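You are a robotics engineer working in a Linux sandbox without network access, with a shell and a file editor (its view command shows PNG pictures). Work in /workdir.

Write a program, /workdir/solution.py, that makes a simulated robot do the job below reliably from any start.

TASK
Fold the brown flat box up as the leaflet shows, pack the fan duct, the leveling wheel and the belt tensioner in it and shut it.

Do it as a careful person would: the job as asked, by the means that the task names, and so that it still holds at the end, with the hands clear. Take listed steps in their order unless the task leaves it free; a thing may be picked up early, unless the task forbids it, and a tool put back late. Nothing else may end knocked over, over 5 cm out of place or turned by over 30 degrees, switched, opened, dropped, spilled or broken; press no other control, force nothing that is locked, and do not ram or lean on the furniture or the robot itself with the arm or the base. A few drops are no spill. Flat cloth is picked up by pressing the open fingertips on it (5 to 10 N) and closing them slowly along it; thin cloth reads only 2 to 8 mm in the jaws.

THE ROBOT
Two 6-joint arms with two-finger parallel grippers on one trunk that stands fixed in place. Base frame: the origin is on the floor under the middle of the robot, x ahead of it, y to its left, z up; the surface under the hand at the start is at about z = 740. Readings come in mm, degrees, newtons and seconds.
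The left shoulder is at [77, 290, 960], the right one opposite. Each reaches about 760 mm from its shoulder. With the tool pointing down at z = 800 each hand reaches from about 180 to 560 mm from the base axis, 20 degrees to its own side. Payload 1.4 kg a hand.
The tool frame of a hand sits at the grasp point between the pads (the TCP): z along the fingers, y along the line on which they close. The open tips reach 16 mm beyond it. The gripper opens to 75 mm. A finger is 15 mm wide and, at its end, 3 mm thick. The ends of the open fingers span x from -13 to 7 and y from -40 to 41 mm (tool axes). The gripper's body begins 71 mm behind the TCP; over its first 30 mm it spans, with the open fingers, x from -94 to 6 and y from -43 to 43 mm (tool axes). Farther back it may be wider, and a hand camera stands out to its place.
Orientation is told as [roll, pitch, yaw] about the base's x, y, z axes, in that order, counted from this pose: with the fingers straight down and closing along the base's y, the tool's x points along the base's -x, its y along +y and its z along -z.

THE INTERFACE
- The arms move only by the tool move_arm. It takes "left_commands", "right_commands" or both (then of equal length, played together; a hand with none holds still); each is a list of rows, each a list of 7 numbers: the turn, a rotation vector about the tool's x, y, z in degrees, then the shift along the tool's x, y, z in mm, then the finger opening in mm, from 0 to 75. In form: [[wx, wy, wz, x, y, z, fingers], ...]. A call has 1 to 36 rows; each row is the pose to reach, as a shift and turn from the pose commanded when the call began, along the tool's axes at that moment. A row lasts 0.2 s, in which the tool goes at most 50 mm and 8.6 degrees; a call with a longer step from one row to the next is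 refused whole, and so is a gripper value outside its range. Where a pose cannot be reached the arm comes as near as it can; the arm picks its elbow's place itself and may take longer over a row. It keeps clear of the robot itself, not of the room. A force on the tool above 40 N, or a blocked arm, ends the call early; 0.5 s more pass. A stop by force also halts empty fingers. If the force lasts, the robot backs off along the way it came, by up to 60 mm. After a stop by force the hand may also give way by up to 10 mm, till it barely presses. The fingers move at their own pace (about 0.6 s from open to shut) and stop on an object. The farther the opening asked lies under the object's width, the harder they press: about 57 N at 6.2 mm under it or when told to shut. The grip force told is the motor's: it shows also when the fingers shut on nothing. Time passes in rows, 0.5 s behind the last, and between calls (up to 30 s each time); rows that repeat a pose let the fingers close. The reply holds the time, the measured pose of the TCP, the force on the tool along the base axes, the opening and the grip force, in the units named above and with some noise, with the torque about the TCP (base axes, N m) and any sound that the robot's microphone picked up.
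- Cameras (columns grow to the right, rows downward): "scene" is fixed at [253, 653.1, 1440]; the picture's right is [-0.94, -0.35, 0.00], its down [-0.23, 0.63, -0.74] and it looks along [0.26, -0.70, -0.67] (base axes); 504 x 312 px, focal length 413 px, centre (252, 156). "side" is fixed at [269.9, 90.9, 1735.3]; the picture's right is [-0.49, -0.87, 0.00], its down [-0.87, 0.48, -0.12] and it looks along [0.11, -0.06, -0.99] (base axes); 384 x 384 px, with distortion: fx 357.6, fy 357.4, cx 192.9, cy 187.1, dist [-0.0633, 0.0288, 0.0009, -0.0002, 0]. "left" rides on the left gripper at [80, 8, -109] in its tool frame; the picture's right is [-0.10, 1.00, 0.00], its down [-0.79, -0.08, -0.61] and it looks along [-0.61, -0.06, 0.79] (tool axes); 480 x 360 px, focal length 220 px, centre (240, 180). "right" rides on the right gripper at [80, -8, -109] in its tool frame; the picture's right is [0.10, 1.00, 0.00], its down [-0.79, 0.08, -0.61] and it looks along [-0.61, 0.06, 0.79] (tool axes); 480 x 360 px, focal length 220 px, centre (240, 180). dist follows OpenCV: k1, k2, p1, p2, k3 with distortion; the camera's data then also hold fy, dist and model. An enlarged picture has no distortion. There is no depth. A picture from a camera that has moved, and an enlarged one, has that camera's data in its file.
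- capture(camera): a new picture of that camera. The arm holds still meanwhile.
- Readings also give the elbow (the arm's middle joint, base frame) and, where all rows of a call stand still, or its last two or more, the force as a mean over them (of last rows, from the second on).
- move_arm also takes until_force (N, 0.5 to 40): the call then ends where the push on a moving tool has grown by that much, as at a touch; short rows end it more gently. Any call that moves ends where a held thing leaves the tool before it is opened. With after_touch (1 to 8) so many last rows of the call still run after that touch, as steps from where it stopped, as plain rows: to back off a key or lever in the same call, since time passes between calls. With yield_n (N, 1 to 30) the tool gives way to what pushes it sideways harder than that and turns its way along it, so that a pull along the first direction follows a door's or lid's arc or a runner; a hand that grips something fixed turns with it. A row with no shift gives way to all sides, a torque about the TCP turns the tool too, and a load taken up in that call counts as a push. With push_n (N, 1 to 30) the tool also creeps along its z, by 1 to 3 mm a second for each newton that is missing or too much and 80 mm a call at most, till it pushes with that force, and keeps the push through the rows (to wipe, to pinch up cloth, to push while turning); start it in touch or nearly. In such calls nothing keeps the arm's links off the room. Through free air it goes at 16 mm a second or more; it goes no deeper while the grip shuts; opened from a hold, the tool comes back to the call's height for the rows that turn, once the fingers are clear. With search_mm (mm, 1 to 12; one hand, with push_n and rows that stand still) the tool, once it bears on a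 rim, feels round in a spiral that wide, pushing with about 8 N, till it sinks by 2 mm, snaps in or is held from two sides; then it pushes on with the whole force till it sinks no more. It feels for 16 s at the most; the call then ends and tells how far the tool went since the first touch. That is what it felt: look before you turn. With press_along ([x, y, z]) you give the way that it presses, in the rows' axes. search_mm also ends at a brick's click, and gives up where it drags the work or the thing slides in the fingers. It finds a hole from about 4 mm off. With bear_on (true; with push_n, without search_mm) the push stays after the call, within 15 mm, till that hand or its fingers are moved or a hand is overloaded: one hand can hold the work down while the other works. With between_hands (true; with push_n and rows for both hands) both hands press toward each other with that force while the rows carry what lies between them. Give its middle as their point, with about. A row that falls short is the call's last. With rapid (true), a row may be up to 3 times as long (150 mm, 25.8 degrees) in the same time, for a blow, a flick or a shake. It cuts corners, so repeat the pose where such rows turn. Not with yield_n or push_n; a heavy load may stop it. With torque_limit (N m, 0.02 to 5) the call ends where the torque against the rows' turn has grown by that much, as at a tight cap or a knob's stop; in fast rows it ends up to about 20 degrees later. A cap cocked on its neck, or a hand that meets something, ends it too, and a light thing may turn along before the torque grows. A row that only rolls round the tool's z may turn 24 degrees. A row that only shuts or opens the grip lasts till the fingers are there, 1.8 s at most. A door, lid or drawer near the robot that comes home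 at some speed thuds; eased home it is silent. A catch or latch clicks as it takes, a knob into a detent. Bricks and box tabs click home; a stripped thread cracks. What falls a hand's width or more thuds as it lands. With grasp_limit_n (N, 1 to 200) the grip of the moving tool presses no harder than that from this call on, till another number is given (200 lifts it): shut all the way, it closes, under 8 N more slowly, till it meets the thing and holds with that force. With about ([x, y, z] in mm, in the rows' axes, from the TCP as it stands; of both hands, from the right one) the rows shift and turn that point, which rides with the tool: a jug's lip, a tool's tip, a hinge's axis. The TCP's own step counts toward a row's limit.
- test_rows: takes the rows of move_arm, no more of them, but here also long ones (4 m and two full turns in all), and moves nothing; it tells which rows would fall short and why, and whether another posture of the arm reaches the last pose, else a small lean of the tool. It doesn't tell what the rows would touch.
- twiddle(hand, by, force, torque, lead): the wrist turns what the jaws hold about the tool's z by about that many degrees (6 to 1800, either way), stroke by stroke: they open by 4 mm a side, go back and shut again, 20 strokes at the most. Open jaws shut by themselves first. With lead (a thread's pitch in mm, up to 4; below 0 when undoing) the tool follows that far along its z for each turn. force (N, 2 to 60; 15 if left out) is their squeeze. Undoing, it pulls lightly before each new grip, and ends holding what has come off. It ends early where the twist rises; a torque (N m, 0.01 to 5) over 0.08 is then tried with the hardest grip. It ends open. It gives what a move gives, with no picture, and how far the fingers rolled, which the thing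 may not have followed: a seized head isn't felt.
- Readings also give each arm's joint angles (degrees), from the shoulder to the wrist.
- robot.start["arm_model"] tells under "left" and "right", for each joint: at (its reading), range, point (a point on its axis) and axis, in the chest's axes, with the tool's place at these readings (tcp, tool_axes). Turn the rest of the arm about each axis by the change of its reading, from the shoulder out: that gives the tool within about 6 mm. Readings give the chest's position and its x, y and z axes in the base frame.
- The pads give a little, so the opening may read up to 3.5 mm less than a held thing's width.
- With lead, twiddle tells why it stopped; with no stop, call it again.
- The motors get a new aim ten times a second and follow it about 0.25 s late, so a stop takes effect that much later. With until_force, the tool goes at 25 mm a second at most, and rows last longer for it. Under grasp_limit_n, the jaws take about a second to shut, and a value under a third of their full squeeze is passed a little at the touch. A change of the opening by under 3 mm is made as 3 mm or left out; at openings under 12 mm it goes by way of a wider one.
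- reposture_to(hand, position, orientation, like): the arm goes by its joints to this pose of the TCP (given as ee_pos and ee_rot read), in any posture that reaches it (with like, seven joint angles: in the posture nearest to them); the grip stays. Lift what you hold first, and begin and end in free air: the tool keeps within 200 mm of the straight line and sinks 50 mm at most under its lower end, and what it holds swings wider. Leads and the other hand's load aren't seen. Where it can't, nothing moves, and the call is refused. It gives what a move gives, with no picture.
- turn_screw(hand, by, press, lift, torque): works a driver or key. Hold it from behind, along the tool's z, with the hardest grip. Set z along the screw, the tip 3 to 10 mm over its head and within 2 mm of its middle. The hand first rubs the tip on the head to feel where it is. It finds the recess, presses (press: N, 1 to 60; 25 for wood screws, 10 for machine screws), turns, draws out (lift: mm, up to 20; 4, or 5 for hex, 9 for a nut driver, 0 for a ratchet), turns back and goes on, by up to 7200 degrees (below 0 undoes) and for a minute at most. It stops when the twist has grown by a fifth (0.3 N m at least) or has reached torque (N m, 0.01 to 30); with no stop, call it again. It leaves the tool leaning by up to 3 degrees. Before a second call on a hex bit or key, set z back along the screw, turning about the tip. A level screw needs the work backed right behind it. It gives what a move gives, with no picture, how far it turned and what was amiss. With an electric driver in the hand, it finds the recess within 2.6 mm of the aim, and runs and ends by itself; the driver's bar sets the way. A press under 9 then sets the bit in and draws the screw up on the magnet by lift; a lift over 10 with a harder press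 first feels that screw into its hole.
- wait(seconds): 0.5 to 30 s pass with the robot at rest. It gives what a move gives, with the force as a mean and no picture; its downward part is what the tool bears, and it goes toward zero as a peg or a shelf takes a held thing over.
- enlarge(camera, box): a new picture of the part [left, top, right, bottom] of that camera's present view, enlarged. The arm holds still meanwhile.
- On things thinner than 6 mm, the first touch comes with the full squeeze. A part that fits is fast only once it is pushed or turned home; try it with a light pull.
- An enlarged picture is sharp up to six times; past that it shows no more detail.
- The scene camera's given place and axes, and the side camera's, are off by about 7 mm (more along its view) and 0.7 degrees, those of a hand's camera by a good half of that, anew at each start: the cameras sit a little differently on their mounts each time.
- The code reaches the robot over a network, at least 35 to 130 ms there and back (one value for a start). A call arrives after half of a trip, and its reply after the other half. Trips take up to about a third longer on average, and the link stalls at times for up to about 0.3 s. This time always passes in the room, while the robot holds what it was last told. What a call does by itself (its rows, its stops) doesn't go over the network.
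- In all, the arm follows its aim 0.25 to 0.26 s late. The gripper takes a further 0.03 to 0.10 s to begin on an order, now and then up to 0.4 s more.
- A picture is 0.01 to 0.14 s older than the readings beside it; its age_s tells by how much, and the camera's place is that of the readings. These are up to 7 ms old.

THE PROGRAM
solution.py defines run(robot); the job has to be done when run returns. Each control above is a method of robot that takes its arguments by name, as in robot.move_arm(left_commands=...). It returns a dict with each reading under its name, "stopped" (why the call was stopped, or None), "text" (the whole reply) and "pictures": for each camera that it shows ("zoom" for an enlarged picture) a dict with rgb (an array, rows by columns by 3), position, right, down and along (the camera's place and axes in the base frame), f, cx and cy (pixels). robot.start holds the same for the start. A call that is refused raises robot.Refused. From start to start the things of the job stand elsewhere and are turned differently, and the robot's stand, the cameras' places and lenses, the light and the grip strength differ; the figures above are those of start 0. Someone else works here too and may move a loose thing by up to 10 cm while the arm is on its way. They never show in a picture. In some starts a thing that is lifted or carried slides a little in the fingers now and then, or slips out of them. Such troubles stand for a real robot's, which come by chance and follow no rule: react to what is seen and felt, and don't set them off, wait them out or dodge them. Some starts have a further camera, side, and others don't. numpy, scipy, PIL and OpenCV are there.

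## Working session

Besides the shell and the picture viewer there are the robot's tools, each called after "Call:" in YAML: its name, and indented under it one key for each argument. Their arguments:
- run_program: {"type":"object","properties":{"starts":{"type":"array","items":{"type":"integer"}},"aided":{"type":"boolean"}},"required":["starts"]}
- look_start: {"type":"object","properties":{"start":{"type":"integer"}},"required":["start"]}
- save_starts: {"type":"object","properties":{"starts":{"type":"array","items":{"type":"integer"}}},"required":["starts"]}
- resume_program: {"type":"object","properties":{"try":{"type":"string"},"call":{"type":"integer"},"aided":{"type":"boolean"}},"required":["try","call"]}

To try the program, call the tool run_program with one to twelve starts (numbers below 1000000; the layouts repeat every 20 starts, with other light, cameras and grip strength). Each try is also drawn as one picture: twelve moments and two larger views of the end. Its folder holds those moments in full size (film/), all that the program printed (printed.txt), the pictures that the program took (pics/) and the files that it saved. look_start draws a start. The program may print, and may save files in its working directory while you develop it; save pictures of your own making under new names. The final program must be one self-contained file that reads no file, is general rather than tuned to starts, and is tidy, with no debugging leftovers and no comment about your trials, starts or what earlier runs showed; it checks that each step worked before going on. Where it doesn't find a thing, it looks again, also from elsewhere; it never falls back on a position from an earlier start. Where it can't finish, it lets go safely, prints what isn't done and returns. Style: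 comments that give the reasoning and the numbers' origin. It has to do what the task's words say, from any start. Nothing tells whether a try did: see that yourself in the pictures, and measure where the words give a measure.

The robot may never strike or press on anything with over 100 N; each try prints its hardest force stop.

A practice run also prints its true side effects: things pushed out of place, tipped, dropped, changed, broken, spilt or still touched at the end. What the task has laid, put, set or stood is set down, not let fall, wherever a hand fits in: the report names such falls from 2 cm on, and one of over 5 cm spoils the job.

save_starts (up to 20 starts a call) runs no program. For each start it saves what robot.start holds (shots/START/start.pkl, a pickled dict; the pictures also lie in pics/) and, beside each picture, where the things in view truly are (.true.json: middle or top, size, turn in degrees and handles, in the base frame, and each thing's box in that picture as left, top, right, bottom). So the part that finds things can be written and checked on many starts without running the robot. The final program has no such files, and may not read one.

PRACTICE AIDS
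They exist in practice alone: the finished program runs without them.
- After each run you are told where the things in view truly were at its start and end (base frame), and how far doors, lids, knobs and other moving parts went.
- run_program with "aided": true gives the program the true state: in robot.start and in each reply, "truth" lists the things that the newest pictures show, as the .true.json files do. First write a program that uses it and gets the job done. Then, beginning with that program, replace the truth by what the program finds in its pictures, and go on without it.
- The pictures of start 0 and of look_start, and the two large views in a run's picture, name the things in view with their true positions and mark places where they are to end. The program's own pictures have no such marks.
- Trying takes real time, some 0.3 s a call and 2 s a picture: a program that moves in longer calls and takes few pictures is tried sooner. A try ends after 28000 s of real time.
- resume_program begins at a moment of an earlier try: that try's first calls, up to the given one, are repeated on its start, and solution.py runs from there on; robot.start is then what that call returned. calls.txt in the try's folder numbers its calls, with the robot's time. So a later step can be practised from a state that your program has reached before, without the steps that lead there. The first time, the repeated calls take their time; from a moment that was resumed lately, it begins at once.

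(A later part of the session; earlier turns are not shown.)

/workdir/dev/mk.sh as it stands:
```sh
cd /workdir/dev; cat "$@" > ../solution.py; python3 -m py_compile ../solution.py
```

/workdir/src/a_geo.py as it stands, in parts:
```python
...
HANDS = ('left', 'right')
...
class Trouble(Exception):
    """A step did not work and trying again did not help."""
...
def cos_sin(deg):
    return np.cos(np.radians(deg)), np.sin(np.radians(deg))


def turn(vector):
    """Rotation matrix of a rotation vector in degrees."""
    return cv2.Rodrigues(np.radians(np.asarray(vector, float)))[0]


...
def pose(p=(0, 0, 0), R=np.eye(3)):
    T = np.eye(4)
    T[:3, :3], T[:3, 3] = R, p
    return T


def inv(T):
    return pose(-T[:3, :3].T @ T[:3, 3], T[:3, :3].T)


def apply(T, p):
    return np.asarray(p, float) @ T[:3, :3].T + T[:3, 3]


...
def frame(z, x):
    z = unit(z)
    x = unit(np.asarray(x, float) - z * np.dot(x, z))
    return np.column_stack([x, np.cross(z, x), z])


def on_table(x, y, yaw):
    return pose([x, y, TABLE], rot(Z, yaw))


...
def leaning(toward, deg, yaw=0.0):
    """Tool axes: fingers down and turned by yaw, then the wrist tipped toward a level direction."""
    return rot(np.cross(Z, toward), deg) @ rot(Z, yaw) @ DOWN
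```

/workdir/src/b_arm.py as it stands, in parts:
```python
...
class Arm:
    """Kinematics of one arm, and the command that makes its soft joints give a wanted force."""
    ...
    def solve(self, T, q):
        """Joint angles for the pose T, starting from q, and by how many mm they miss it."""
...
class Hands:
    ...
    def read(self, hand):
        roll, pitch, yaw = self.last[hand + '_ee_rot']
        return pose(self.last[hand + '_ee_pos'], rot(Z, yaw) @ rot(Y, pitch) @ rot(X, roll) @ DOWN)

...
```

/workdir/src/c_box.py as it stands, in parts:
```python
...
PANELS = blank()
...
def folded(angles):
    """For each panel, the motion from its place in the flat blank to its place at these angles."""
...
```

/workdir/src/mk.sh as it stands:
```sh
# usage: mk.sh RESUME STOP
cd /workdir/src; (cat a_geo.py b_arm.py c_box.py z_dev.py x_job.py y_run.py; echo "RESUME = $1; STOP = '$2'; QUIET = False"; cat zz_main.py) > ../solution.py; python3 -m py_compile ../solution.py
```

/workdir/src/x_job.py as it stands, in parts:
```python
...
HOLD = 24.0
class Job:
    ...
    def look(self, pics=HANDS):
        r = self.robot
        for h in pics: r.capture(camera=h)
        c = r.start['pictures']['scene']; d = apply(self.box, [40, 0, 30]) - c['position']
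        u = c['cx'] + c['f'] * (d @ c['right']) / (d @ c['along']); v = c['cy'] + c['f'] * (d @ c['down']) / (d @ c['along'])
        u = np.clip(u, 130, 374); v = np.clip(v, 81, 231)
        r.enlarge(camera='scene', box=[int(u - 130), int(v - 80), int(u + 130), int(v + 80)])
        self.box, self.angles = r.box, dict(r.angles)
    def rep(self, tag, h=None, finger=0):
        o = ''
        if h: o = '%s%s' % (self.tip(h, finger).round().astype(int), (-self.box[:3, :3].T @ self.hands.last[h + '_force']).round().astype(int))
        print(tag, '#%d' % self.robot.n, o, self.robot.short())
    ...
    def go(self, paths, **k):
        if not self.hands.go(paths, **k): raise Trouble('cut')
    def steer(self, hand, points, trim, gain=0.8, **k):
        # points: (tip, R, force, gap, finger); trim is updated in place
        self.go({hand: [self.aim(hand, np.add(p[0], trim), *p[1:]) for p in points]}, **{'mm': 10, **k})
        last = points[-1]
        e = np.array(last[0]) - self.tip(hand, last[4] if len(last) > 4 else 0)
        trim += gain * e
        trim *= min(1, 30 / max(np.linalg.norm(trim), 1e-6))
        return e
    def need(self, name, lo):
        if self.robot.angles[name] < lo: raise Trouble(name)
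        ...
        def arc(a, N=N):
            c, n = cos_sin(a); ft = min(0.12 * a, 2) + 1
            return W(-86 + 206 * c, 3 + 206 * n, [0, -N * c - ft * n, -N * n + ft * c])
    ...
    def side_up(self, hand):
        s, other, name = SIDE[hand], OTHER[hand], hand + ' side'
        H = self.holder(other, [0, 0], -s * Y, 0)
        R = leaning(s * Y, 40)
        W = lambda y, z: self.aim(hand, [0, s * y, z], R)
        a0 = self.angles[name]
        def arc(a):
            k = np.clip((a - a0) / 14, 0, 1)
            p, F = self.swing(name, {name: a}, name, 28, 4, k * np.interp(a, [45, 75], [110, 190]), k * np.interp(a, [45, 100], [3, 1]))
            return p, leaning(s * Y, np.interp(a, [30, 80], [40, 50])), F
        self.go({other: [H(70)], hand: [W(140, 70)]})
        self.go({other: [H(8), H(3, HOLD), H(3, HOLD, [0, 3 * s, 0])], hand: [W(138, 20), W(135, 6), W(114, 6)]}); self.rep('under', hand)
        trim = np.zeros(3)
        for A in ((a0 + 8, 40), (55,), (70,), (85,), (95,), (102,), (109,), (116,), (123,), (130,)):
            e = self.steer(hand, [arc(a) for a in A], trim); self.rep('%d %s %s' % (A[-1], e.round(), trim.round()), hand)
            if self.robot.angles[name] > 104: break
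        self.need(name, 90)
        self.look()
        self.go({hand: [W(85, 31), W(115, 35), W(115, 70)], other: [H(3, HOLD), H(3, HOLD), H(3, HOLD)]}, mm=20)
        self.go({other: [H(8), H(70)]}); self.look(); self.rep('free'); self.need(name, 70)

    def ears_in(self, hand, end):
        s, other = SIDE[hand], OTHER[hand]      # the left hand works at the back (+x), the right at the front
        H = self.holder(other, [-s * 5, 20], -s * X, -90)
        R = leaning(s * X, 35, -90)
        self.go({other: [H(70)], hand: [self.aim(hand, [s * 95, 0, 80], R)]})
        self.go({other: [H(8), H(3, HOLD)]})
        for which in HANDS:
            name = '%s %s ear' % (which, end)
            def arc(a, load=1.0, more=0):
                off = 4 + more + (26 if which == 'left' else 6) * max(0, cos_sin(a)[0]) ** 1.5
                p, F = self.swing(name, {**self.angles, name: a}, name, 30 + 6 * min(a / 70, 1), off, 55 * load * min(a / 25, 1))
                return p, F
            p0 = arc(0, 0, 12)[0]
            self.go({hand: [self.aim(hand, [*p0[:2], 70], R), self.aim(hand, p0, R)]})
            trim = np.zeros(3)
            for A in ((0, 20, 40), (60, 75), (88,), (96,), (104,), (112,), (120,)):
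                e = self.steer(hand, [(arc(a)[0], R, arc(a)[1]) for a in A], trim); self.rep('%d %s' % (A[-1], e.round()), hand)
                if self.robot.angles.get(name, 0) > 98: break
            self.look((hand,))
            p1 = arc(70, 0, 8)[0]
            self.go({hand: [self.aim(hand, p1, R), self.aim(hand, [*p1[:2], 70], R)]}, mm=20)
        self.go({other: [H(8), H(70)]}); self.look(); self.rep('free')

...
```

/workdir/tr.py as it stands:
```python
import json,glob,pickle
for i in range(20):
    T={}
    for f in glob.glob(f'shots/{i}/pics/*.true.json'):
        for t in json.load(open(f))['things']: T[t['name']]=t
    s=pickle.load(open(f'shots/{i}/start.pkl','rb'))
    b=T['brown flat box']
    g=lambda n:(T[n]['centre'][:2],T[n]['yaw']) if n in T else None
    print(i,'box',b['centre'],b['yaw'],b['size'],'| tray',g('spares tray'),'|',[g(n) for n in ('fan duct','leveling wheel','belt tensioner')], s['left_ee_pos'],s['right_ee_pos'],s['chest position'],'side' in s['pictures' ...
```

View /workdir/v/a.png

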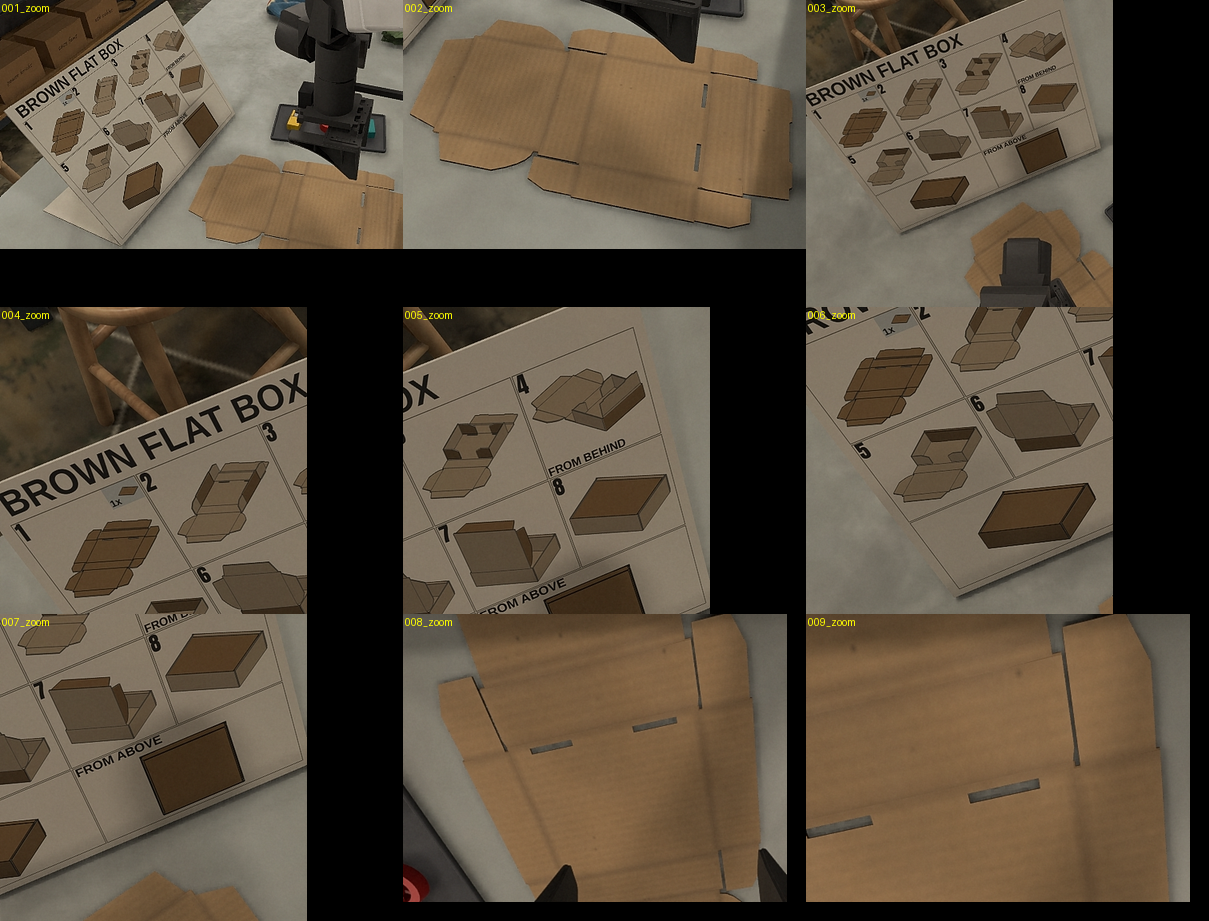

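```bash
cd /workdir/src; python3 - <<'E'
s=open('x_job.py').read()
old=s[s.index("        trim = np.zeros(3)\n        for A in ((a0 + 8, 40)"):s.index("    def ears_in")]
new='''        trim = np.zeros(3)
        for A in ((a0 + 8, 40), (55, 70), (85, 100), (115,), (130,), (145,), (160,), (172,), (180,)):
            e = self.steer(hand, [arc(a) for a in A], trim); self.rep('%d %s %s' % (A[-1], e.round(), trim.round()), hand)
        self.look((hand,))
        self.go({hand: [W(70, 25), W(85, 36), W(115, 40), W(115, 70)], other: [H(3, HOLD)] * 4}, mm=20); self.rep('off')
        for i in range(3):
            self.robot.wait(seconds=2); self.rep('wait')
        self.go({other: [H(8), H(70)]}); self.look(); self.rep('free'); self.need(name, 70)

'''
s=s.replace(old,new)
s=s.replace("return p, leaning(s * Y, np.interp(a, [30, 80], [40, 50])), F","return p, leaning(s * Y, np.interp(a, [30, 80, 110, 160], [40, 50, 50, 30])), F")
open('x_job.py','w').write(s)
E
sh mk.sh "('016_start0','sideL')" sideL
```

```text
(no output)
```

Call:
resume_program:
  try: "016_start0"
  call: 22
  aided: true

```text
start 0: the program ran to its end; ended at 60 s after 21 calls; force stops 0; side effects: none; picture: runs/019_start0/film.png
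truly, at the start (base frame, mm): brown flat box middle [347.0, 92.0, 741.0], turned -83.0 degrees; fan duct middle [334.0, -163.0, 753.0], turned -74.0 degrees; brown flat box inside top [349.0, 92.0, 743.0], turned -83.0 degrees; leveling wheel middle [412.0, -148.0, 753.0], turned -80.0 degrees; belt tensioner middle [491.0, -134.0, 753.0], turned -88.0 degrees; spares tray middle [412.0, -148.0, 744.0], turned -80.0 degrees; brown flat box left side middle [335.0, 195.0, 741.0], turned to 0.0 degrees (shut 90.0, open 0.0); brown flat box front wall middle [260.0, 82.0, 741.0], turned to -0.0 degrees (shut 90.0, open 0.0); brown flat box left front ear middle [245.0, 184.0, 741.0], turned to -0.0 degrees (shut 90.0, open 0.0); brown flat box wall top middle [235.0, 79.0, 741.0], turned to -0.0 degrees (shut 90.0, open 0.0); brown flat box inner wall middle [211.0, 76.0, 741.0], turned to 0.0 degrees (shut 90.0, open 0.0); brown flat box left back ear middle [422.0, 205.0, 741.0], turned to 0.0 degrees (shut 90.0, open 0.0); brown flat box back wall middle [435.0, 103.0, 741.0], turned to -0.0 degrees (shut 90.0, open 0.0); brown flat box right side middle [360.0, -10.0, 741.0], turned to 0.0 degrees (shut 90.0, open 0.0); brown flat box right front ear middle [270.0, -21.0, 741.0], turned to -0.0 degrees (shut 90.0, open 0.0); brown flat box right back ear middle [447.0, 1.0, 741.0], turned to 0.0 degrees (shut 90.0, open 0.0)
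truly, at the end (base frame, mm): brown flat box middle [345.0, 128.0, 741.0], turned -87.0 degrees; fan duct middle [334.0, -163.0, 753.0], turned -74.0 degrees; brown flat box inside top [347.0, 128.0, 743.0], turned -87.0 degrees; leveling wheel middle [412.0, -148.0, 753.0], turned -80.0 degrees; belt tensioner middle [491.0, -134.0, 753.0], turned -88.0 degrees; brown flat box left side middle [340.0, 214.0, 763.0], turned to 79.4 degrees (shut 90.0, open 0.0); brown flat box left back ear middle [427.0, 223.0, 762.0], turned to -11.0 degrees (shut 90.0, open 0.0); brown flat box right side middle [351.0, 26.0, 747.0], turned to 14.7 degrees (shut 90.0, open 0.0); brown flat box left front ear middle [250.0, 214.0, 762.0], turned to -11.0 degrees (shut 90.0, open 0.0); brown flat box back wall middle [433.0, 133.0, 742.0], turned to 0.0 degrees (shut 90.0, open 0.0); brown flat box front wall middle [257.0, 123.0, 742.0], turned to 0.2 degrees (shut 90.0, open 0.0); brown flat box wall top middle [232.0, 122.0, 742.0], turned to 0.0 degrees (shut 90.0, open 0.0); brown flat box right back ear middle [439.0, 31.0, 747.0], turned to 1.0 degrees (shut 90.0, open 0.0); brown flat box right front ear middle [261.0, 21.0, 747.0], turned to 0.2 degrees (shut 90.0, open 0.0); brown flat box inner wall middle [208.0, 120.0, 742.0], turned to 0.0 degrees (shut 90.0, open 0.0); brown flat box lid middle [516.0, 138.0, 742.0], turned to -0.0 degrees (shut 90.0, open 0.0)
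truly, parts that move: brown flat box left side turns from 90 (shut) to 0 (open) degrees: 0 at the start, 0 to 147.3 on the way, 79.4 at the end; brown flat box front wall turns from 90 (shut) to 0 (open) degrees: -0 at the start, -0 to 1 on the way, 0.2 at the end; brown flat box left front ear turns from 90 (shut) to 0 (open) degrees: -0 at the start, -28.4 to 0.6 on the way, -11 at the end; brown flat box wall top turns from 90 (shut) to 0 (open) degrees: -0 at the start, -0 to -0 on the way, 0 at the end; brown flat box inner wall turns from 90 (shut) to 0 (open) degrees: 0 at the start, 0 to 0 on the way, 0 at the end; brown flat box left back ear turns from 90 (shut) to 0 (open) degrees: 0 at the start, -28.4 to 0.6 on the way, -11 at the end; brown flat box back wall turns from 90 (shut) to 0 (open) degrees: -0 at the start, -0 to 0.2 on the way, 0 at the end; brown flat box right side turns from 90 (shut) to 0 (open) degrees: 0 at the start, 0 to 14.7 on the way, 14.7 at the end
== sideL call 22 t 34.1
under #24 [ -1 117   4][ 1 -2 -1] box 345 128 3 t0 LS 26 RS 15
40 [ 2.  1. -3.] [ 1.  1. -2.] #25 [ -2 104  19][ 0 -4 -1] box 345 128 3 t0 LS 52 RS 15
70 [3. 1. 2.] [ 4.  2. -1.] #26 [-3 94 25][ 1 -4  1] box 345 128 3 t0 LS 70 RS 15
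100 [ 1. -2.  5.] [4. 0. 3.] #27 [-1 82 25][ 0 -5  0] box 345 128 3 t0 LS 92 RS 15
115 [-1.  1.  1.] [4. 2. 4.] #28 [ 1 72 27][ 1 -4 -1] box 345 128 3 t0 LS 110 RS 15
130 [-2.  1. -1.] [2. 2. 3.] #29 [ 2 66 27][ 0 -3 -1] box 345 128 3 t0 LS 119 RS 15
145 [-3.  1. -2.] [0. 3. 2.] #30 [ 3 59 23][-1 -2 -3] box 345 128 3 t0 LS 133 RS 15
160 [-3. -1. -6.] [-2.  2. -3.] #31 [ 3 58 21][-3 -2 -6] box 345 128 3 t0 LS 137 RS 15 LFE -4 LBE -4
172 [-3. -1. -9.] [ -4.   1. -10.] #32 [ 3 56 18][  1  -4 -11] box 345 128 3 t0 LS 142 RS 15 LFE -14 LBE -14
180 [ -3.  -1. -10.] [ -7.   1. -18.] #33 [ 3 54 15][  0  -6 -18] box 345 128 3 t0 LS 147 RS 15 LFE -27 LBE -27
off #36  box 345 128 3 t0 LS 79 RS 15 LFE -11 LBE -11
wait #37  box 345 128 3 t0 LS 79 RS 15 LFE -11 LBE -11
wait #38  box 345 128 3 t0 LS 79 RS 15 LFE -11 LBE -11
wait #39  box 345 128 3 t0 LS 79 RS 15 LFE -11 LBE -11
free #43  box 345 128 3 t0 LS 79 RS 15 LFE -11 LBE -11
```

```bash
cd /workdir/src; python3 - <<'E'
s=open('x_job.py').read()
old=s[s.index("        trim = np.zeros(3)\n        for A in ((a0 + 8, 40)"):s.index("    def ears_in")]
new='''        trim = np.zeros(3)
        for seq, hold in (((a0 + 8, 40, 55, 70, 85, 100, 118), 0), ((40, 70, 85, 100, 118), 0), ((40, 70, 85, 100, 118), 8), ((40, 70, 85, 100, 118), 25)):
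            trim[:] = (3, 1, 3)
            e = self.steer(hand, [arc(a) for a in seq], trim); self.rep('in %s' % (e.round()), hand)
            if hold: self.robot.wait(seconds=hold); self.rep('held %d t=%.1f' % (hold, self.hands.last['time_s']))
            self.go({hand: [W(85, 28), W(105, 22), W(118, 12)]}, mm=20); self.rep('off')
            self.robot.wait(seconds=1.5); self.rep('wait')
        raise Trouble('x')

'''
s=s.replace(old,new)
open('x_job.py','w').write(s)
E
sh mk.sh "('016_start0','sideL')" sideL
```

```text
(no output)
```

Call:
resume_program:
  try: "016_start0"
  call: 22
  aided: true

```text
start 0: the program ran to its end; ended at 97 s after 16 calls; force stops 0; side effects: spares box is still touched; picture: runs/020_start0/film.png
truly, at the start (base frame, mm): brown flat box middle [347.0, 92.0, 741.0], turned -83.0 degrees; fan duct middle [334.0, -163.0, 753.0], turned -74.0 degrees; brown flat box inside top [349.0, 92.0, 743.0], turned -83.0 degrees; leveling wheel middle [412.0, -148.0, 753.0], turned -80.0 degrees; belt tensioner middle [491.0, -134.0, 753.0], turned -88.0 degrees; spares tray middle [412.0, -148.0, 744.0], turned -80.0 degrees; brown flat box left side middle [335.0, 195.0, 741.0], turned to 0.0 degrees (shut 90.0, open 0.0); brown flat box front wall middle [260.0, 82.0, 741.0], turned to -0.0 degrees (shut 90.0, open 0.0); brown flat box left front ear middle [245.0, 184.0, 741.0], turned to -0.0 degrees (shut 90.0, open 0.0); brown flat box wall top middle [235.0, 79.0, 741.0], turned to -0.0 degrees (shut 90.0, open 0.0); brown flat box inner wall middle [211.0, 76.0, 741.0], turned to 0.0 degrees (shut 90.0, open 0.0); brown flat box left back ear middle [422.0, 205.0, 741.0], turned to 0.0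 degrees (shut 90.0, open 0.0); brown flat box back wall middle [435.0, 103.0, 741.0], turned to -0.0 degrees (shut 90.0, open 0.0); brown flat box right side middle [360.0, -10.0, 741.0], turned to 0.0 degrees (shut 90.0, open 0.0); brown flat box right front ear middle [270.0, -21.0, 741.0], turned to -0.0 degrees (shut 90.0, open 0.0); brown flat box right back ear middle [447.0, 1.0, 741.0], turned to 0.0 degrees (shut 90.0, open 0.0)
truly, at the end (base frame, mm): brown flat box middle [345.0, 129.0, 741.0], turned -87.0 degrees; fan duct middle [334.0, -163.0, 753.0], turned -74.0 degrees; brown flat box inside top [347.0, 129.0, 743.0], turned -87.0 degrees; belt tensioner middle [491.0, -134.0, 753.0], turned -88.0 degrees; brown flat box left side middle [340.0, 218.0, 762.0], turned to 69.4 degrees (shut 90.0, open 0.0); brown flat box back wall middle [433.0, 134.0, 741.0], turned to 0.1 degrees (shut 90.0, open 0.0); brown flat box left back ear middle [428.0, 222.0, 762.0], turned to 0.6 degrees (shut 90.0, open 0.0); brown flat box front wall middle [257.0, 124.0, 742.0], turned to 0.8 degrees (shut 90.0, open 0.0); brown flat box right side middle [351.0, 26.0, 747.0], turned to 14.7 degrees (shut 90.0, open 0.0); brown flat box left front ear middle [250.0, 212.0, 762.0], turned to 0.4 degrees (shut 90.0, open 0.0); brown flat box wall top middle [232.0, 122.0, 742.0], turned to 0.0 degrees (shut 90.0, open 0.0); brown flat box right back ear middle [439.0, 32.0, 747.0], turned to 1.0 degrees (shut 90.0, open 0.0); brown flat box right front ear middle [261.0, 21.0, 747.0], turned to 0.2 degrees (shut 90.0, open 0.0); brown flat box inner wall middle [208.0, 121.0, 743.0], turned to -0.0 degrees (shut 90.0, open 0.0); brown flat box lid middle [516.0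, 138.0, 742.0], turned to -0.1 degrees (shut 90.0, open 0.0); brown flat box left lid wing middle [514.0, 231.0, 742.0], turned to 1.3 degrees (shut 90.0, open 0.0)
truly, parts that move: brown flat box left side turns from 90 (shut) to 0 (open) degrees: 0 at the start, 0 to 117.6 on the way, 69.4 at the end; brown flat box front wall turns from 90 (shut) to 0 (open) degrees: -0 at the start, -0 to 1 on the way, 0.8 at the end; brown flat box left front ear turns from 90 (shut) to 0 (open) degrees: -0 at the start, -0 to 0.6 on the way, 0.4 at the end; brown flat box wall top turns from 90 (shut) to 0 (open) degrees: -0 at the start, -0 to -0 on the way, 0 at the end; brown flat box inner wall turns from 90 (shut) to 0 (open) degrees: 0 at the start, 0 to 0 on the way, -0 at the end; brown flat box left back ear turns from 90 (shut) to 0 (open) degrees: 0 at the start, 0 to 0.6 on the way, 0.6 at the end; brown flat box back wall turns from 90 (shut) to 0 (open) degrees: -0 at the start, -0 to 0.1 on the way, 0.1 at the end; brown flat box right side turns from 90 (shut) to 0 (open) degrees: 0 at the start, 0 to 14.7 on the way, 14.7 at the end
== sideL call 22 t 34.1
under #24 [ -1 117   4][-1 -3  1] box 345 128 3 t0 LS 26 RS 15
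in [-1. -0.  2.] #25 [ 1 72 26][-4 -6  0] box 345 128 3 t0 LS 110 RS 15
off #26  box 345 128 3 t0 LS 54 RS 15
wait #27  box 345 128 3 t0 LS 54 RS 15
in [-0.  3. -2.] #28 [ 0 69 30][-1 -4  0] box 345 128 3 t0 LS 114 RS 15
off #29  box 345 128 3 t0 LS 57 RS 15
wait #30  box 345 128 3 t0 LS 57 RS 15
in [-2.  8. -8.] #31 [ 2 64 36][-1 -2 -3] box 345 128 3 t0 LS 116 RS 15
held 8 t=52.8 #32  box 345 128 3 t0 LS 116 RS 15
off #33  box 345 128 3 t0 LS 68 RS 15
wait #34  box 345 128 3 t0 LS 68 RS 15
in [-2.  9. -8.] #35 [ 2 63 36][-4 -4  0] box 345 128 3 t0 LS 117 RS 15
held 25 t=67.5 #36  box 345 129 3 t0 LS 118 RS 15
off #37  box 345 129 3 t0 LS 69 RS 15
wait #38  box 345 129 3 t0 LS 69 RS 15
TROUBLE x box 345 129 3 t0 LS 69 RS 15
```

View /workdir/v/top.png

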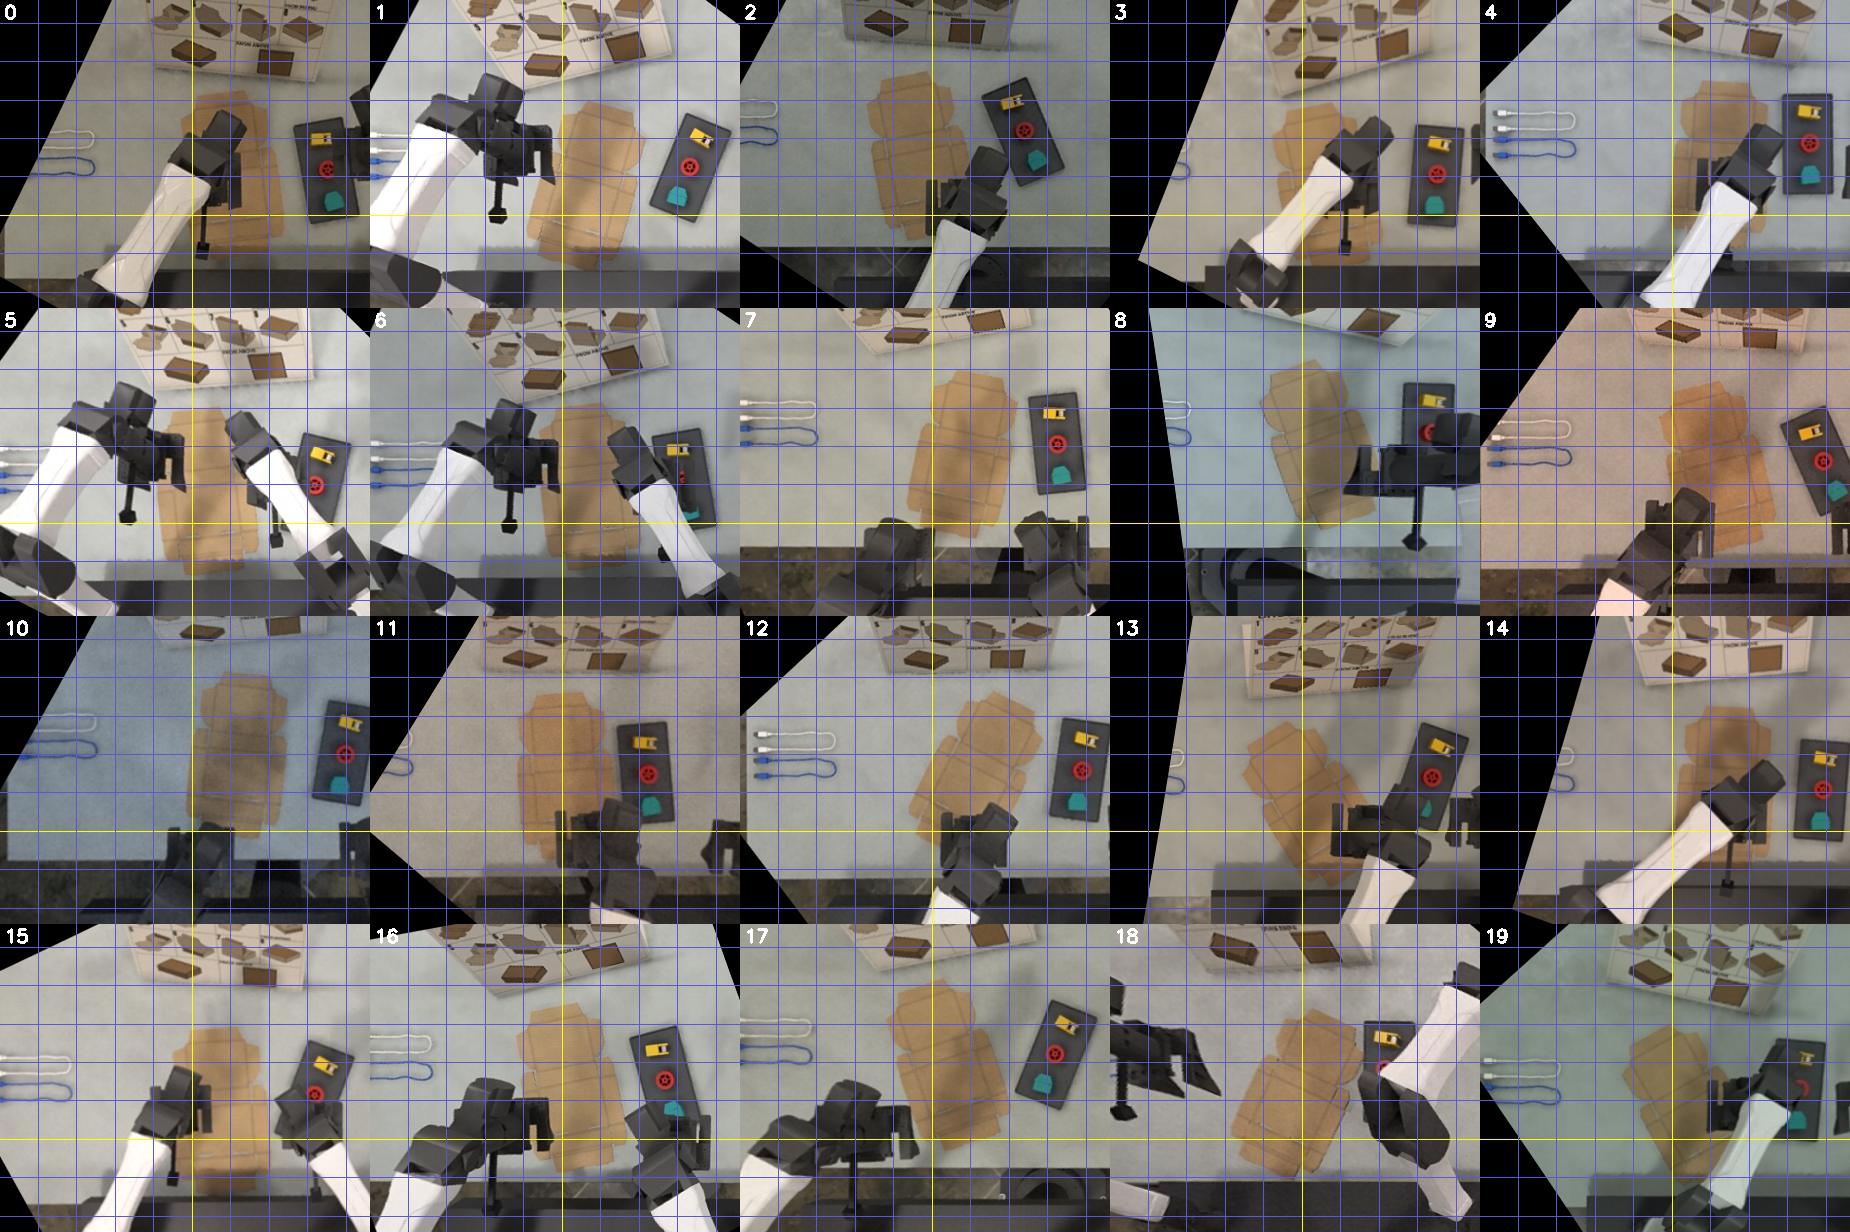

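```bash
cd /workdir; python3 tr.py | cut -c1-260; cat dev/top.py; python3 - <<'E'
import pickle
s=pickle.load(open('shots/0/start.pkl','rb'))
print(s['arm_model']['left'])
E
```

```text
0 box [347.0, 92.0, 741.0] -83.0 [163.0, 133.0, 3.0] | tray ([412.0, -148.0], -80.0) | [([334.0, -163.0], -74.0), ([412.0, -148.0], -80.0), ([491.0, -134.0], -88.0)] [306.9, 133.0, 952.8] [359.7, -162.2, 952.3] [0.1, 0.1, 960.0] True
1 box [329.0, 150.0, 741.0] -106.0 [163.0, 133.0, 3.0] | tray None | [([351.0, -102.0], -106.0), ([425.0, -132.0], -112.0), ([499.0, -162.0], -120.0)] [357.4, 172.6, 952.4] [331.8, -517.8, 950.4] [0.2, 0.0, 960.0] True
2 box [417.0, 220.0, 741.0] -79.0 [163.0, 133.0, 3.0] | tray None | [([458.0, -70.0], -61.0), ([532.0, -38.0], -67.0), ([605.0, -7.0], -75.0)] [291.7, 162.8, 1020.6] [365.6, -471.6, 948.8] [0.0, -0.2, 959.9] True
3 box [326.0, 135.0, 741.0] -78.0 [163.0, 133.0, 3.0] | tray ([406.0, -142.0], -95.0) | [([326.0, -135.0], -89.0), ([406.0, -142.0], -95.0), ([485.0, -148.0], -103.0)] [256.2, 96.9, 1021.5] [334.0, -210.4, 989.6] [0.1, -0.0, 960.0] True
4 box [377.0, 76.0, 741.0] -93.0 [163.0, 133.0, 3.0] | tray ([483.0, -149.0], -89.0) | [([403.0, -149.0], -83.0), ([483.0, -149.0], -89.0), ([563.0, -148.0], -97.0)] [319.1, 94.4, 952.8] [344.4, -192.4, 952.1] [0.0, -0.1, 960.1] True
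5 box [345.0, 157.0, 741.0] -84.0 [163.0, 133.0, 3.0] | tray ([407.0, -124.0], -104.0) | [([330.0, -105.0], -98.0), ([407.0, -124.0], -104.0), ([485.0, -144.0], -112.0)] [357.1, 168.5, 952.2] [318.3, -91.6, 952.2] [0.1, -0.2, 960.0] True
6 box [343.0, 132.0, 741.0] -84.0 [163.0, 133.0, 3.0] | tray None | [([331.0, -127.0], -74.0), ([410.0, -113.0], -80.0), ([489.0, -100.0], -88.0)] [357.0, 167.8, 952.0] [307.3, -130.6, 999.1] [0.1, -0.0, 960.0] True
7 box [425.0, 127.0, 741.0] -101.0 [163.0, 133.0, 3.0] | tray ([506.0, -128.0], -84.0) | [([427.0, -137.0], -78.0), ([506.0, -128.0], -84.0), ([586.0, -120.0], -92.0)] [294.7, 155.7, 995.8] [309.3, -123.1, 952.6] [-0.3, 0.2, 960.0] True
8 box [449.0, 145.0, 741.0] -70.0 [163.0, 133.0, 3.0] | tray None | [([446.0, -108.0], -86.0), ([526.0, -111.0], -92.0), ([606.0, -114.0], -100.0)] [383.6, 200.6, 952.1] [335.2, -515.3, 953.6] [0.1, 0.0, 959.8] True
9 box [392.0, 67.0, 741.0] -76.0 [163.0, 133.0, 3.0] | tray ([459.0, -196.0], -66.0) | [([386.0, -228.0], -60.0), ([459.0, -196.0], -66.0), ([532.0, -163.0], -74.0)] [313.9, 111.5, 977.7] [312.8, -238.7, 952.4] [0.1, -0.3, 960.2] True
10 box [450.0, 88.0, 741.0] -96.0 [163.0, 133.0, 3.0] | tray ([509.0, -193.0], -100.0) | [([430.0, -179.0], -94.0), ([509.0, -193.0], -100.0), ([587.0, -207.0], -108.0)] [316.0, 108.2, 953.0] [333.5, -210.9, 952.4] [0.0, -0.1, 959.9] True
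11 box [392.0, 201.0, 741.0] -86.0 [163.0, 133.0, 3.0] | tray ([450.0, -3.0], -86.0) | [([371.0, -8.0], -80.0), ([450.0, -3.0], -86.0), ([530.0, 3.0], -94.0)] [336.2, 206.1, 951.9] [321.9, -85.0, 952.1] [0.1, 0.1, 959.8] True
12 box [404.0, 107.0, 741.0] -117.0 [163.0, 133.0, 3.0] | tray ([463.0, -185.0], -98.0) | [([384.0, -174.0], -92.0), ([463.0, -185.0], -98.0), ([542.0, -197.0], -106.0)] [318.7, 96.7, 952.8] [331.1, -215.0, 979.3] [0.1, 0.1, 960.0] True
13 box [328.0, 144.0, 741.0] -58.0 [163.0, 133.0, 3.0] | tray ([440.0, -133.0], -109.0) | [([364.0, -107.0], -103.0), ([440.0, -133.0], -109.0), ([515.0, -159.0], -117.0)] [303.4, 141.1, 1015.3] [310.7, -120.4, 952.9] [0.0, -0.0, 959.9] True
14 box [354.0, 60.0, 741.0] -93.0 [163.0, 133.0, 3.0] | tray ([404.0, -193.0], -94.0) | [([324.0, -186.0], -88.0), ([404.0, -193.0], -94.0), ([483.0, -199.0], -102.0)] [272.2, 23.9, 953.3] [294.3, -262.1, 1012.0] [0.0, -0.1, 960.0] True
15 box [318.0, 114.0, 741.0] -86.0 [163.0, 133.0, 3.0] | tray ([412.0, -127.0], -111.0) | [([337.0, -98.0], -105.0), ([412.0, -127.0], -111.0), ([487.0, -155.0], -119.0)] [354.8, 168.4, 952.4] [316.5, -107.2, 952.4] [0.0, 0.0, 959.9] True
16 box [377.0, 181.0, 741.0] -79.0 [163.0, 133.0, 3.0] | tray ([451.0, -59.0], -75.0) | [([374.0, -80.0], -69.0), ([451.0, -59.0], -75.0), ([529.0, -39.0], -83.0)] [345.8, 189.8, 952.3] [314.6, -109.4, 952.6] [0.0, 0.1, 960.0] True
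17 box [448.0, 136.0, 741.0] -71.0 [163.0, 133.0, 3.0] | tray None | [([449.0, -100.0], -106.0), ([523.0, -130.0], -112.0), ([597.0, -159.0], -120.0)] [296.3, 153.3, 979.8] [328.0, -521.9, 952.6] [-0.1, -0.1, 959.9] True
18 box [362.0, 222.0, 741.0] -115.0 [163.0, 133.0, 3.0] | tray None | [([385.0, -33.0], -85.0), ([465.0, -34.0], -91.0), ([545.0, -35.0], -99.0)] [336.0, 246.9, 952.1] [369.3, -459.1, 950.6] [-0.2, -0.0, 959.8] True
19 box [346.0, 139.0, 741.0] -60.0 [163.0, 133.0, 3.0] | tray ([436.0, -111.0], -95.0) | [([356.0, -104.0], -89.0), ([436.0, -111.0], -95.0), ([516.0, -118.0], -103.0)] [306.0, 134.8, 983.4] [305.8, -135.0, 973.4] [0.1, 0.0, 959.9] True
exec(open('/workdir/dev/lib0.py').read())
S=2.6
xs=np.arange(860,60,-S); ys=np.arange(700,-260,-S)
P=np.stack([*np.meshgrid(xs,ys,indexing='ij'),np.full((len(xs),len(ys)),740.)],-1)
ims=[]
for i in range(20):
    s=pickle.load(open(f'/workdir/shots/{i}/start.pkl','rb'))
    c=s['pictures']['side']
    uv,d=project(c,P); uv=uv.astype(np.float32)
    im=cv2.remap(np.ascontiguousarray(c['rgb']),uv[...,0],uv[...,1],cv2.INTER_LINEAR)
    for x in range(100,900,100): cv2.line(im,(0,int((860-x)/S)),(len(ys),int((860-x)/S)),(255,255,0) if x==300 else (90,90,200),1)
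    for y in range(-200,700,100): cv2.line(im,(int((700-y)/S),0),(int((700-y)/S),len(xs)),(255,255,0) if y==200 else (90,90,200),1)
    cv2.putText(im,str(i),(4,18),0,0.6,(255,255,255),2)
    ims.append(im)
M=np.vstack([np.hstack(ims[r*5:r*5+5]) for r in range(4)])
cv2.imwrite('/workdir/v/top.png',M[...,::-1])
{'at': [29.86, 13.87, 0.0, 95.11, 70.83, 90.05, 29.8], 'range': [[-148.0, 173.0], [-88.0, 118.0], [0.0, 0.0], [2.0, 175.0], [-88.0, 88.0], [2.0, 178.0], [-118.0, 118.0]], 'point': [[60.0, 300.0, -40.9], [77.3, 290.0, 0.0], [77.3, 290.0, 0.0], [132.2, 258.5, 256.3], [350.1, 133.4, 233.3], [384.5, 113.6, 159.4], [350.4, 133.3, 124.0]], 'axis': [[0.0, 0.0, -1.0], [0.498, 0.8672, 0.0], [0.0, 0.0, 0.0], [0.498, 0.8672, 0.0], [0.498, 0.8672, 0.0], [0.8672, -0.498, 0.0032], [-0.0032, 0.0008, 1.0]], 'slides': [False, False, False, False, False, False, False], 'tcp': [306.8, 133.2, -7.1], 'tool_axes': [[-1.0, 0.0011, -0.0032], [0.0011, 1.0, -0.0008], [0.0032, -0.0008, -1.0]]}
```

```bash
mkdir -p /workdir/dev; cat > /workdir/dev/plan.py <<'E'
import pickle, itertools
for f in ('a_geo','b_arm','c_box'): exec(open('/workdir/src/%s.py'%f).read())
np.set_printoptions(precision=1, suppress=True, linewidth=200)
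st=pickle.load(open('/workdir/shots/0/start.pkl','rb'))
ARM={h:Arm(st,h) for h in HANDS}
def grid(name,step=5):
    o=np.array(PANELS[name][3],np.float32)
    lo,hi=o.min(0),o.max(0)
    g=np.array([(x,y) for x in np.arange(lo[0],hi[0],step) for y in np.arange(lo[1],hi[1],step) if cv2.pointPolygonTest(o,(float(x),float(y)),False)>=0])
    e=np.vstack([a+(b-a)*np.linspace(0,1,int(np.linalg.norm(b-a)/3)+2)[:,None] for a,b in zip(o,np.roll(o,1,0))])
    g=np.vstack([g,e]); return np.c_[g,np.full(len(g),1.5)]
GRID={n:grid(n) for n in PANELS}
def inside(p,gap,m=0):
    x,y,d=p[:,0],np.abs(p[:,1]),16-p[:,2]
    t=np.interp(d,[0,30,70],[2.3,7.5,25])
    fin=(d>-m)&(d<87)&(x<7+m)&(x>np.maximum(-98,-5-1.3*d)-m*1.4)&(y>gap/2-m)&(y<gap/2+t+m)
    body=(d>85-m)&(d<150)&(x>-94-m)&(x<6+m)&(y<44+m)
    wr=(d>=150)&(d<290)&(np.hypot(x+44,y)<42+m)
    cam=(d>105-m)&(d<145+m)&(x>0)&(x<100+m)&(y<np.where(x>55,28,14)+m)
    return fin|body|wr|cam
def hull(gap):
    g=np.stack(np.meshgrid(np.arange(-100,105,8.),np.arange(-64,65,8.),16-np.arange(0,290,8.)),-1).reshape(-1,3)
    g=g[inside(g,gap,2)&~inside(g,gap,-10)]
    return np.vstack([g,[[x,s*(gap/2+1),16] for x in(-5,7) for s in (1,-1)]])
HULL={g:hull(g) for g in (0,40,75)}
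def hits(T,gap,box,ang,skip=(),m=3):
    M=folded(ang); Ti=inv(T)@box
    out=[n for n in PANELS if n not in skip and inside(apply(Ti@M[n],GRID[n]),gap,m).any()]
    P=apply(T,HULL[min(HULL,key=lambda g:abs(g-gap))][:-4])
    if P[:,2].min()<742 : out.append('table')
    if ((P[:,0]<175)&(P[:,2]<790)).any(): out.append('slab')
    for y in (300,-300):
        if ((np.hypot(P[:,0]-60,P[:,1]-y)<85)&(P[:,2]<1010)).any(): out.append('base')
    return out
def links(hand,q):
    a=ARM[hand]; T=a.chest; pts=[]
    for point,axis,angle in zip(a.points,a.axes,q-a.zero):
        pts.append(apply(T,point)); R=turn(axis*angle); T=T@pose(point-R@point,R)
    return np.array(pts)
def cloud(hand,T,q,gap):
    L=links(hand,q); s=np.linspace(0,1,10)[:,None]
    arm=np.vstack([L[1]+(L[2]-L[1])*s,L[2]+(L[3]-L[2])*s])
    return apply(T,HULL[min(HULL,key=lambda g:abs(g-gap))][::3]),arm
from scipy.spatial.distance import cdist
def apart(A,B):
    return min(cdist(A[0],B[0]).min(),cdist(A[0],B[1]).min()-38,cdist(A[1],B[0]).min()-38,cdist(A[1],B[1]).min()-76)
def ik(hand,T,q=None):
    a=ARM[hand]
    if q is None:
        w=apply(T,[-44,0,-200]); s=1 if hand=='left' else -1
        j1=-np.degrees(np.arctan2(w[1]-s*300,w[0]-60)); best=None
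        for j7 in (0,80,-80):
            q0=np.array([j1,20,88,70,90,j7]); r=a.solve(T,q0)
            if best is None or r[1]<best[1]: best=r
            if r[1]<0.3: break
        q,e=best
    else: q,e=a.solve(T,q)
    marg=np.minimum(q-a.range[:,0],a.range[:,1]-q)
    L=links(hand,q); reach=np.linalg.norm(L[3]-L[1])
    return q,e,marg.min(),reach
E
cat > /workdir/dev/s1.py <<'E'
exec(open('/workdir/dev/plan.py').read())
import sys
BASE={'left side':90,'right side':90,'front wall':90,'wall top':90,'inner wall':90,'left front ear':90,'right front ear':90,'left back ear':85,'right back ear':85}
print(ARM['left'].range, np.linalg.norm(np.diff(links('left',ARM['left'].zero),axis=0),axis=1))
what=sys.argv[1]; hand=sys.argv[2]
for th in range(-90,200,30):
  box=on_table(340,170,th); res=[]
  for bw,lid in ((55,0),(75,0),(90,10)):
    for psi in ((0,30,45,60,90) if what!='flap' else (-90,-60,-30,0,30,60,90)):
      for flip in (1,-1):
        c,n=cos_sin(psi)
        if what=='flap': name='lid flap'; w=np.array([c,n,0]); tip=[254,50*np.sign(psi),1.5]
        else: s=1 if what=='left' else -1; name=what+' lid wing'; w=np.array([n,s*c,0]); tip=[203,s*97,1.5]
        R=frame(-w,flip*np.cross(Z,w)); G=pose(np.array(tip)+w*16,R)
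        q=None; ok=[]; 
        for a in range(0,151,15):
            ang={**BASE,'back wall':bw,'lid':lid,name:a}
            T=box@folded(ang)[name]@G
            q1,e,m,reach=ik(hand,T,q)
            good=e<1 and m>3 and reach<500 and not hits(T,3,box,ang,skip=(name,),m=1)
            q=q1 if e<1 else None
            ok.append(good)
        s_=''.join('#' if g else '.' for g in ok)
        if '#'*9 in s_: res.append('%d/%d/%d:%s'%(bw,psi,flip,s_))
  print(th,' '.join(res))
E
cd /workdir; (timeout 550 python3 dev/s1.py left left > v/s1a.txt &  timeout 550 python3 dev/s1.py right left > v/s1b.txt; wait); cat v/s1a.txt v/s1b.txt
```

```text
[[-148.  173.]
 [ -88.  118.]
 [   2.  175.]
 [ -88.   88.]
 [   2.  178.]
 [-118.  118.]] [ 45.5 264.  252.3  83.9  53. ]
-90 
-60 
-30 75/30/1:..#########
0 55/0/1:..######### 75/30/1:.########## 90/45/1:#########..
30 55/0/1:.#########. 55/30/1:##########. 55/45/1:#########.. 75/30/1:##########. 75/45/1:#########.. 90/45/1:#########..
60 55/30/1:#########.. 55/45/1:#########..
90 
120 75/45/-1:##########. 75/60/-1:.#########.
150 55/30/-1:########### 55/45/-1:#########.. 75/45/-1:##########. 75/60/-1:##########.
180 55/60/-1:##########. 75/60/-1:##########.
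[[-148.  173.]
 [ -88.  118.]
 [   2.  175.]
 [ -88.   88.]
 [   2.  178.]
 [-118.  118.]] [ 45.5 264.  252.3  83.9  53. ]
-90 55/30/-1:##########. 55/45/-1:#########.. 75/30/-1:##########. 75/45/-1:#########..
-60 55/30/-1:.#########. 75/30/-1:########### 75/45/-1:#########.. 90/45/-1:#########..
-30 55/0/-1:..######### 75/0/-1:..######### 75/30/-1:..#########
0 
30 
60 
90 
120 55/60/1:##########.
150 55/30/1:..######### 55/45/1:##########. 55/60/1:##########. 75/60/1:##########.
180 75/45/1:##########. 75/60/1:##########.
```

```bash
cd /workdir; (timeout 550 python3 dev/s1.py right right > v/s1a.txt &  timeout 550 python3 dev/s1.py flap left > v/s1b.txt; wait); tail -n +7 v/s1a.txt; echo; tail -n +7 v/s1b.txt; (timeout 250 python3 dev/s1.py flap right > v/s1a.txt &  timeout 250 python3 dev/s1.py left right > v/s1b.txt; wait);echo; tail -n +7 v/s1a.txt; echo; tail -n +7 v/s1b.txt
```

```text
-90 55/60/1:##########.
-60 
-30 
0 90/45/-1:#########..
30 90/30/-1:##########. 90/45/-1:#########..
60 
90 
120 
150 
180 

-90 
-60 
-30 
0 
30 
60 
90 
120 
150 
180 


-90 
-60 
-30 
0 
30 
60 
90 90/30/1:.#########.
120 
150 
180 
```

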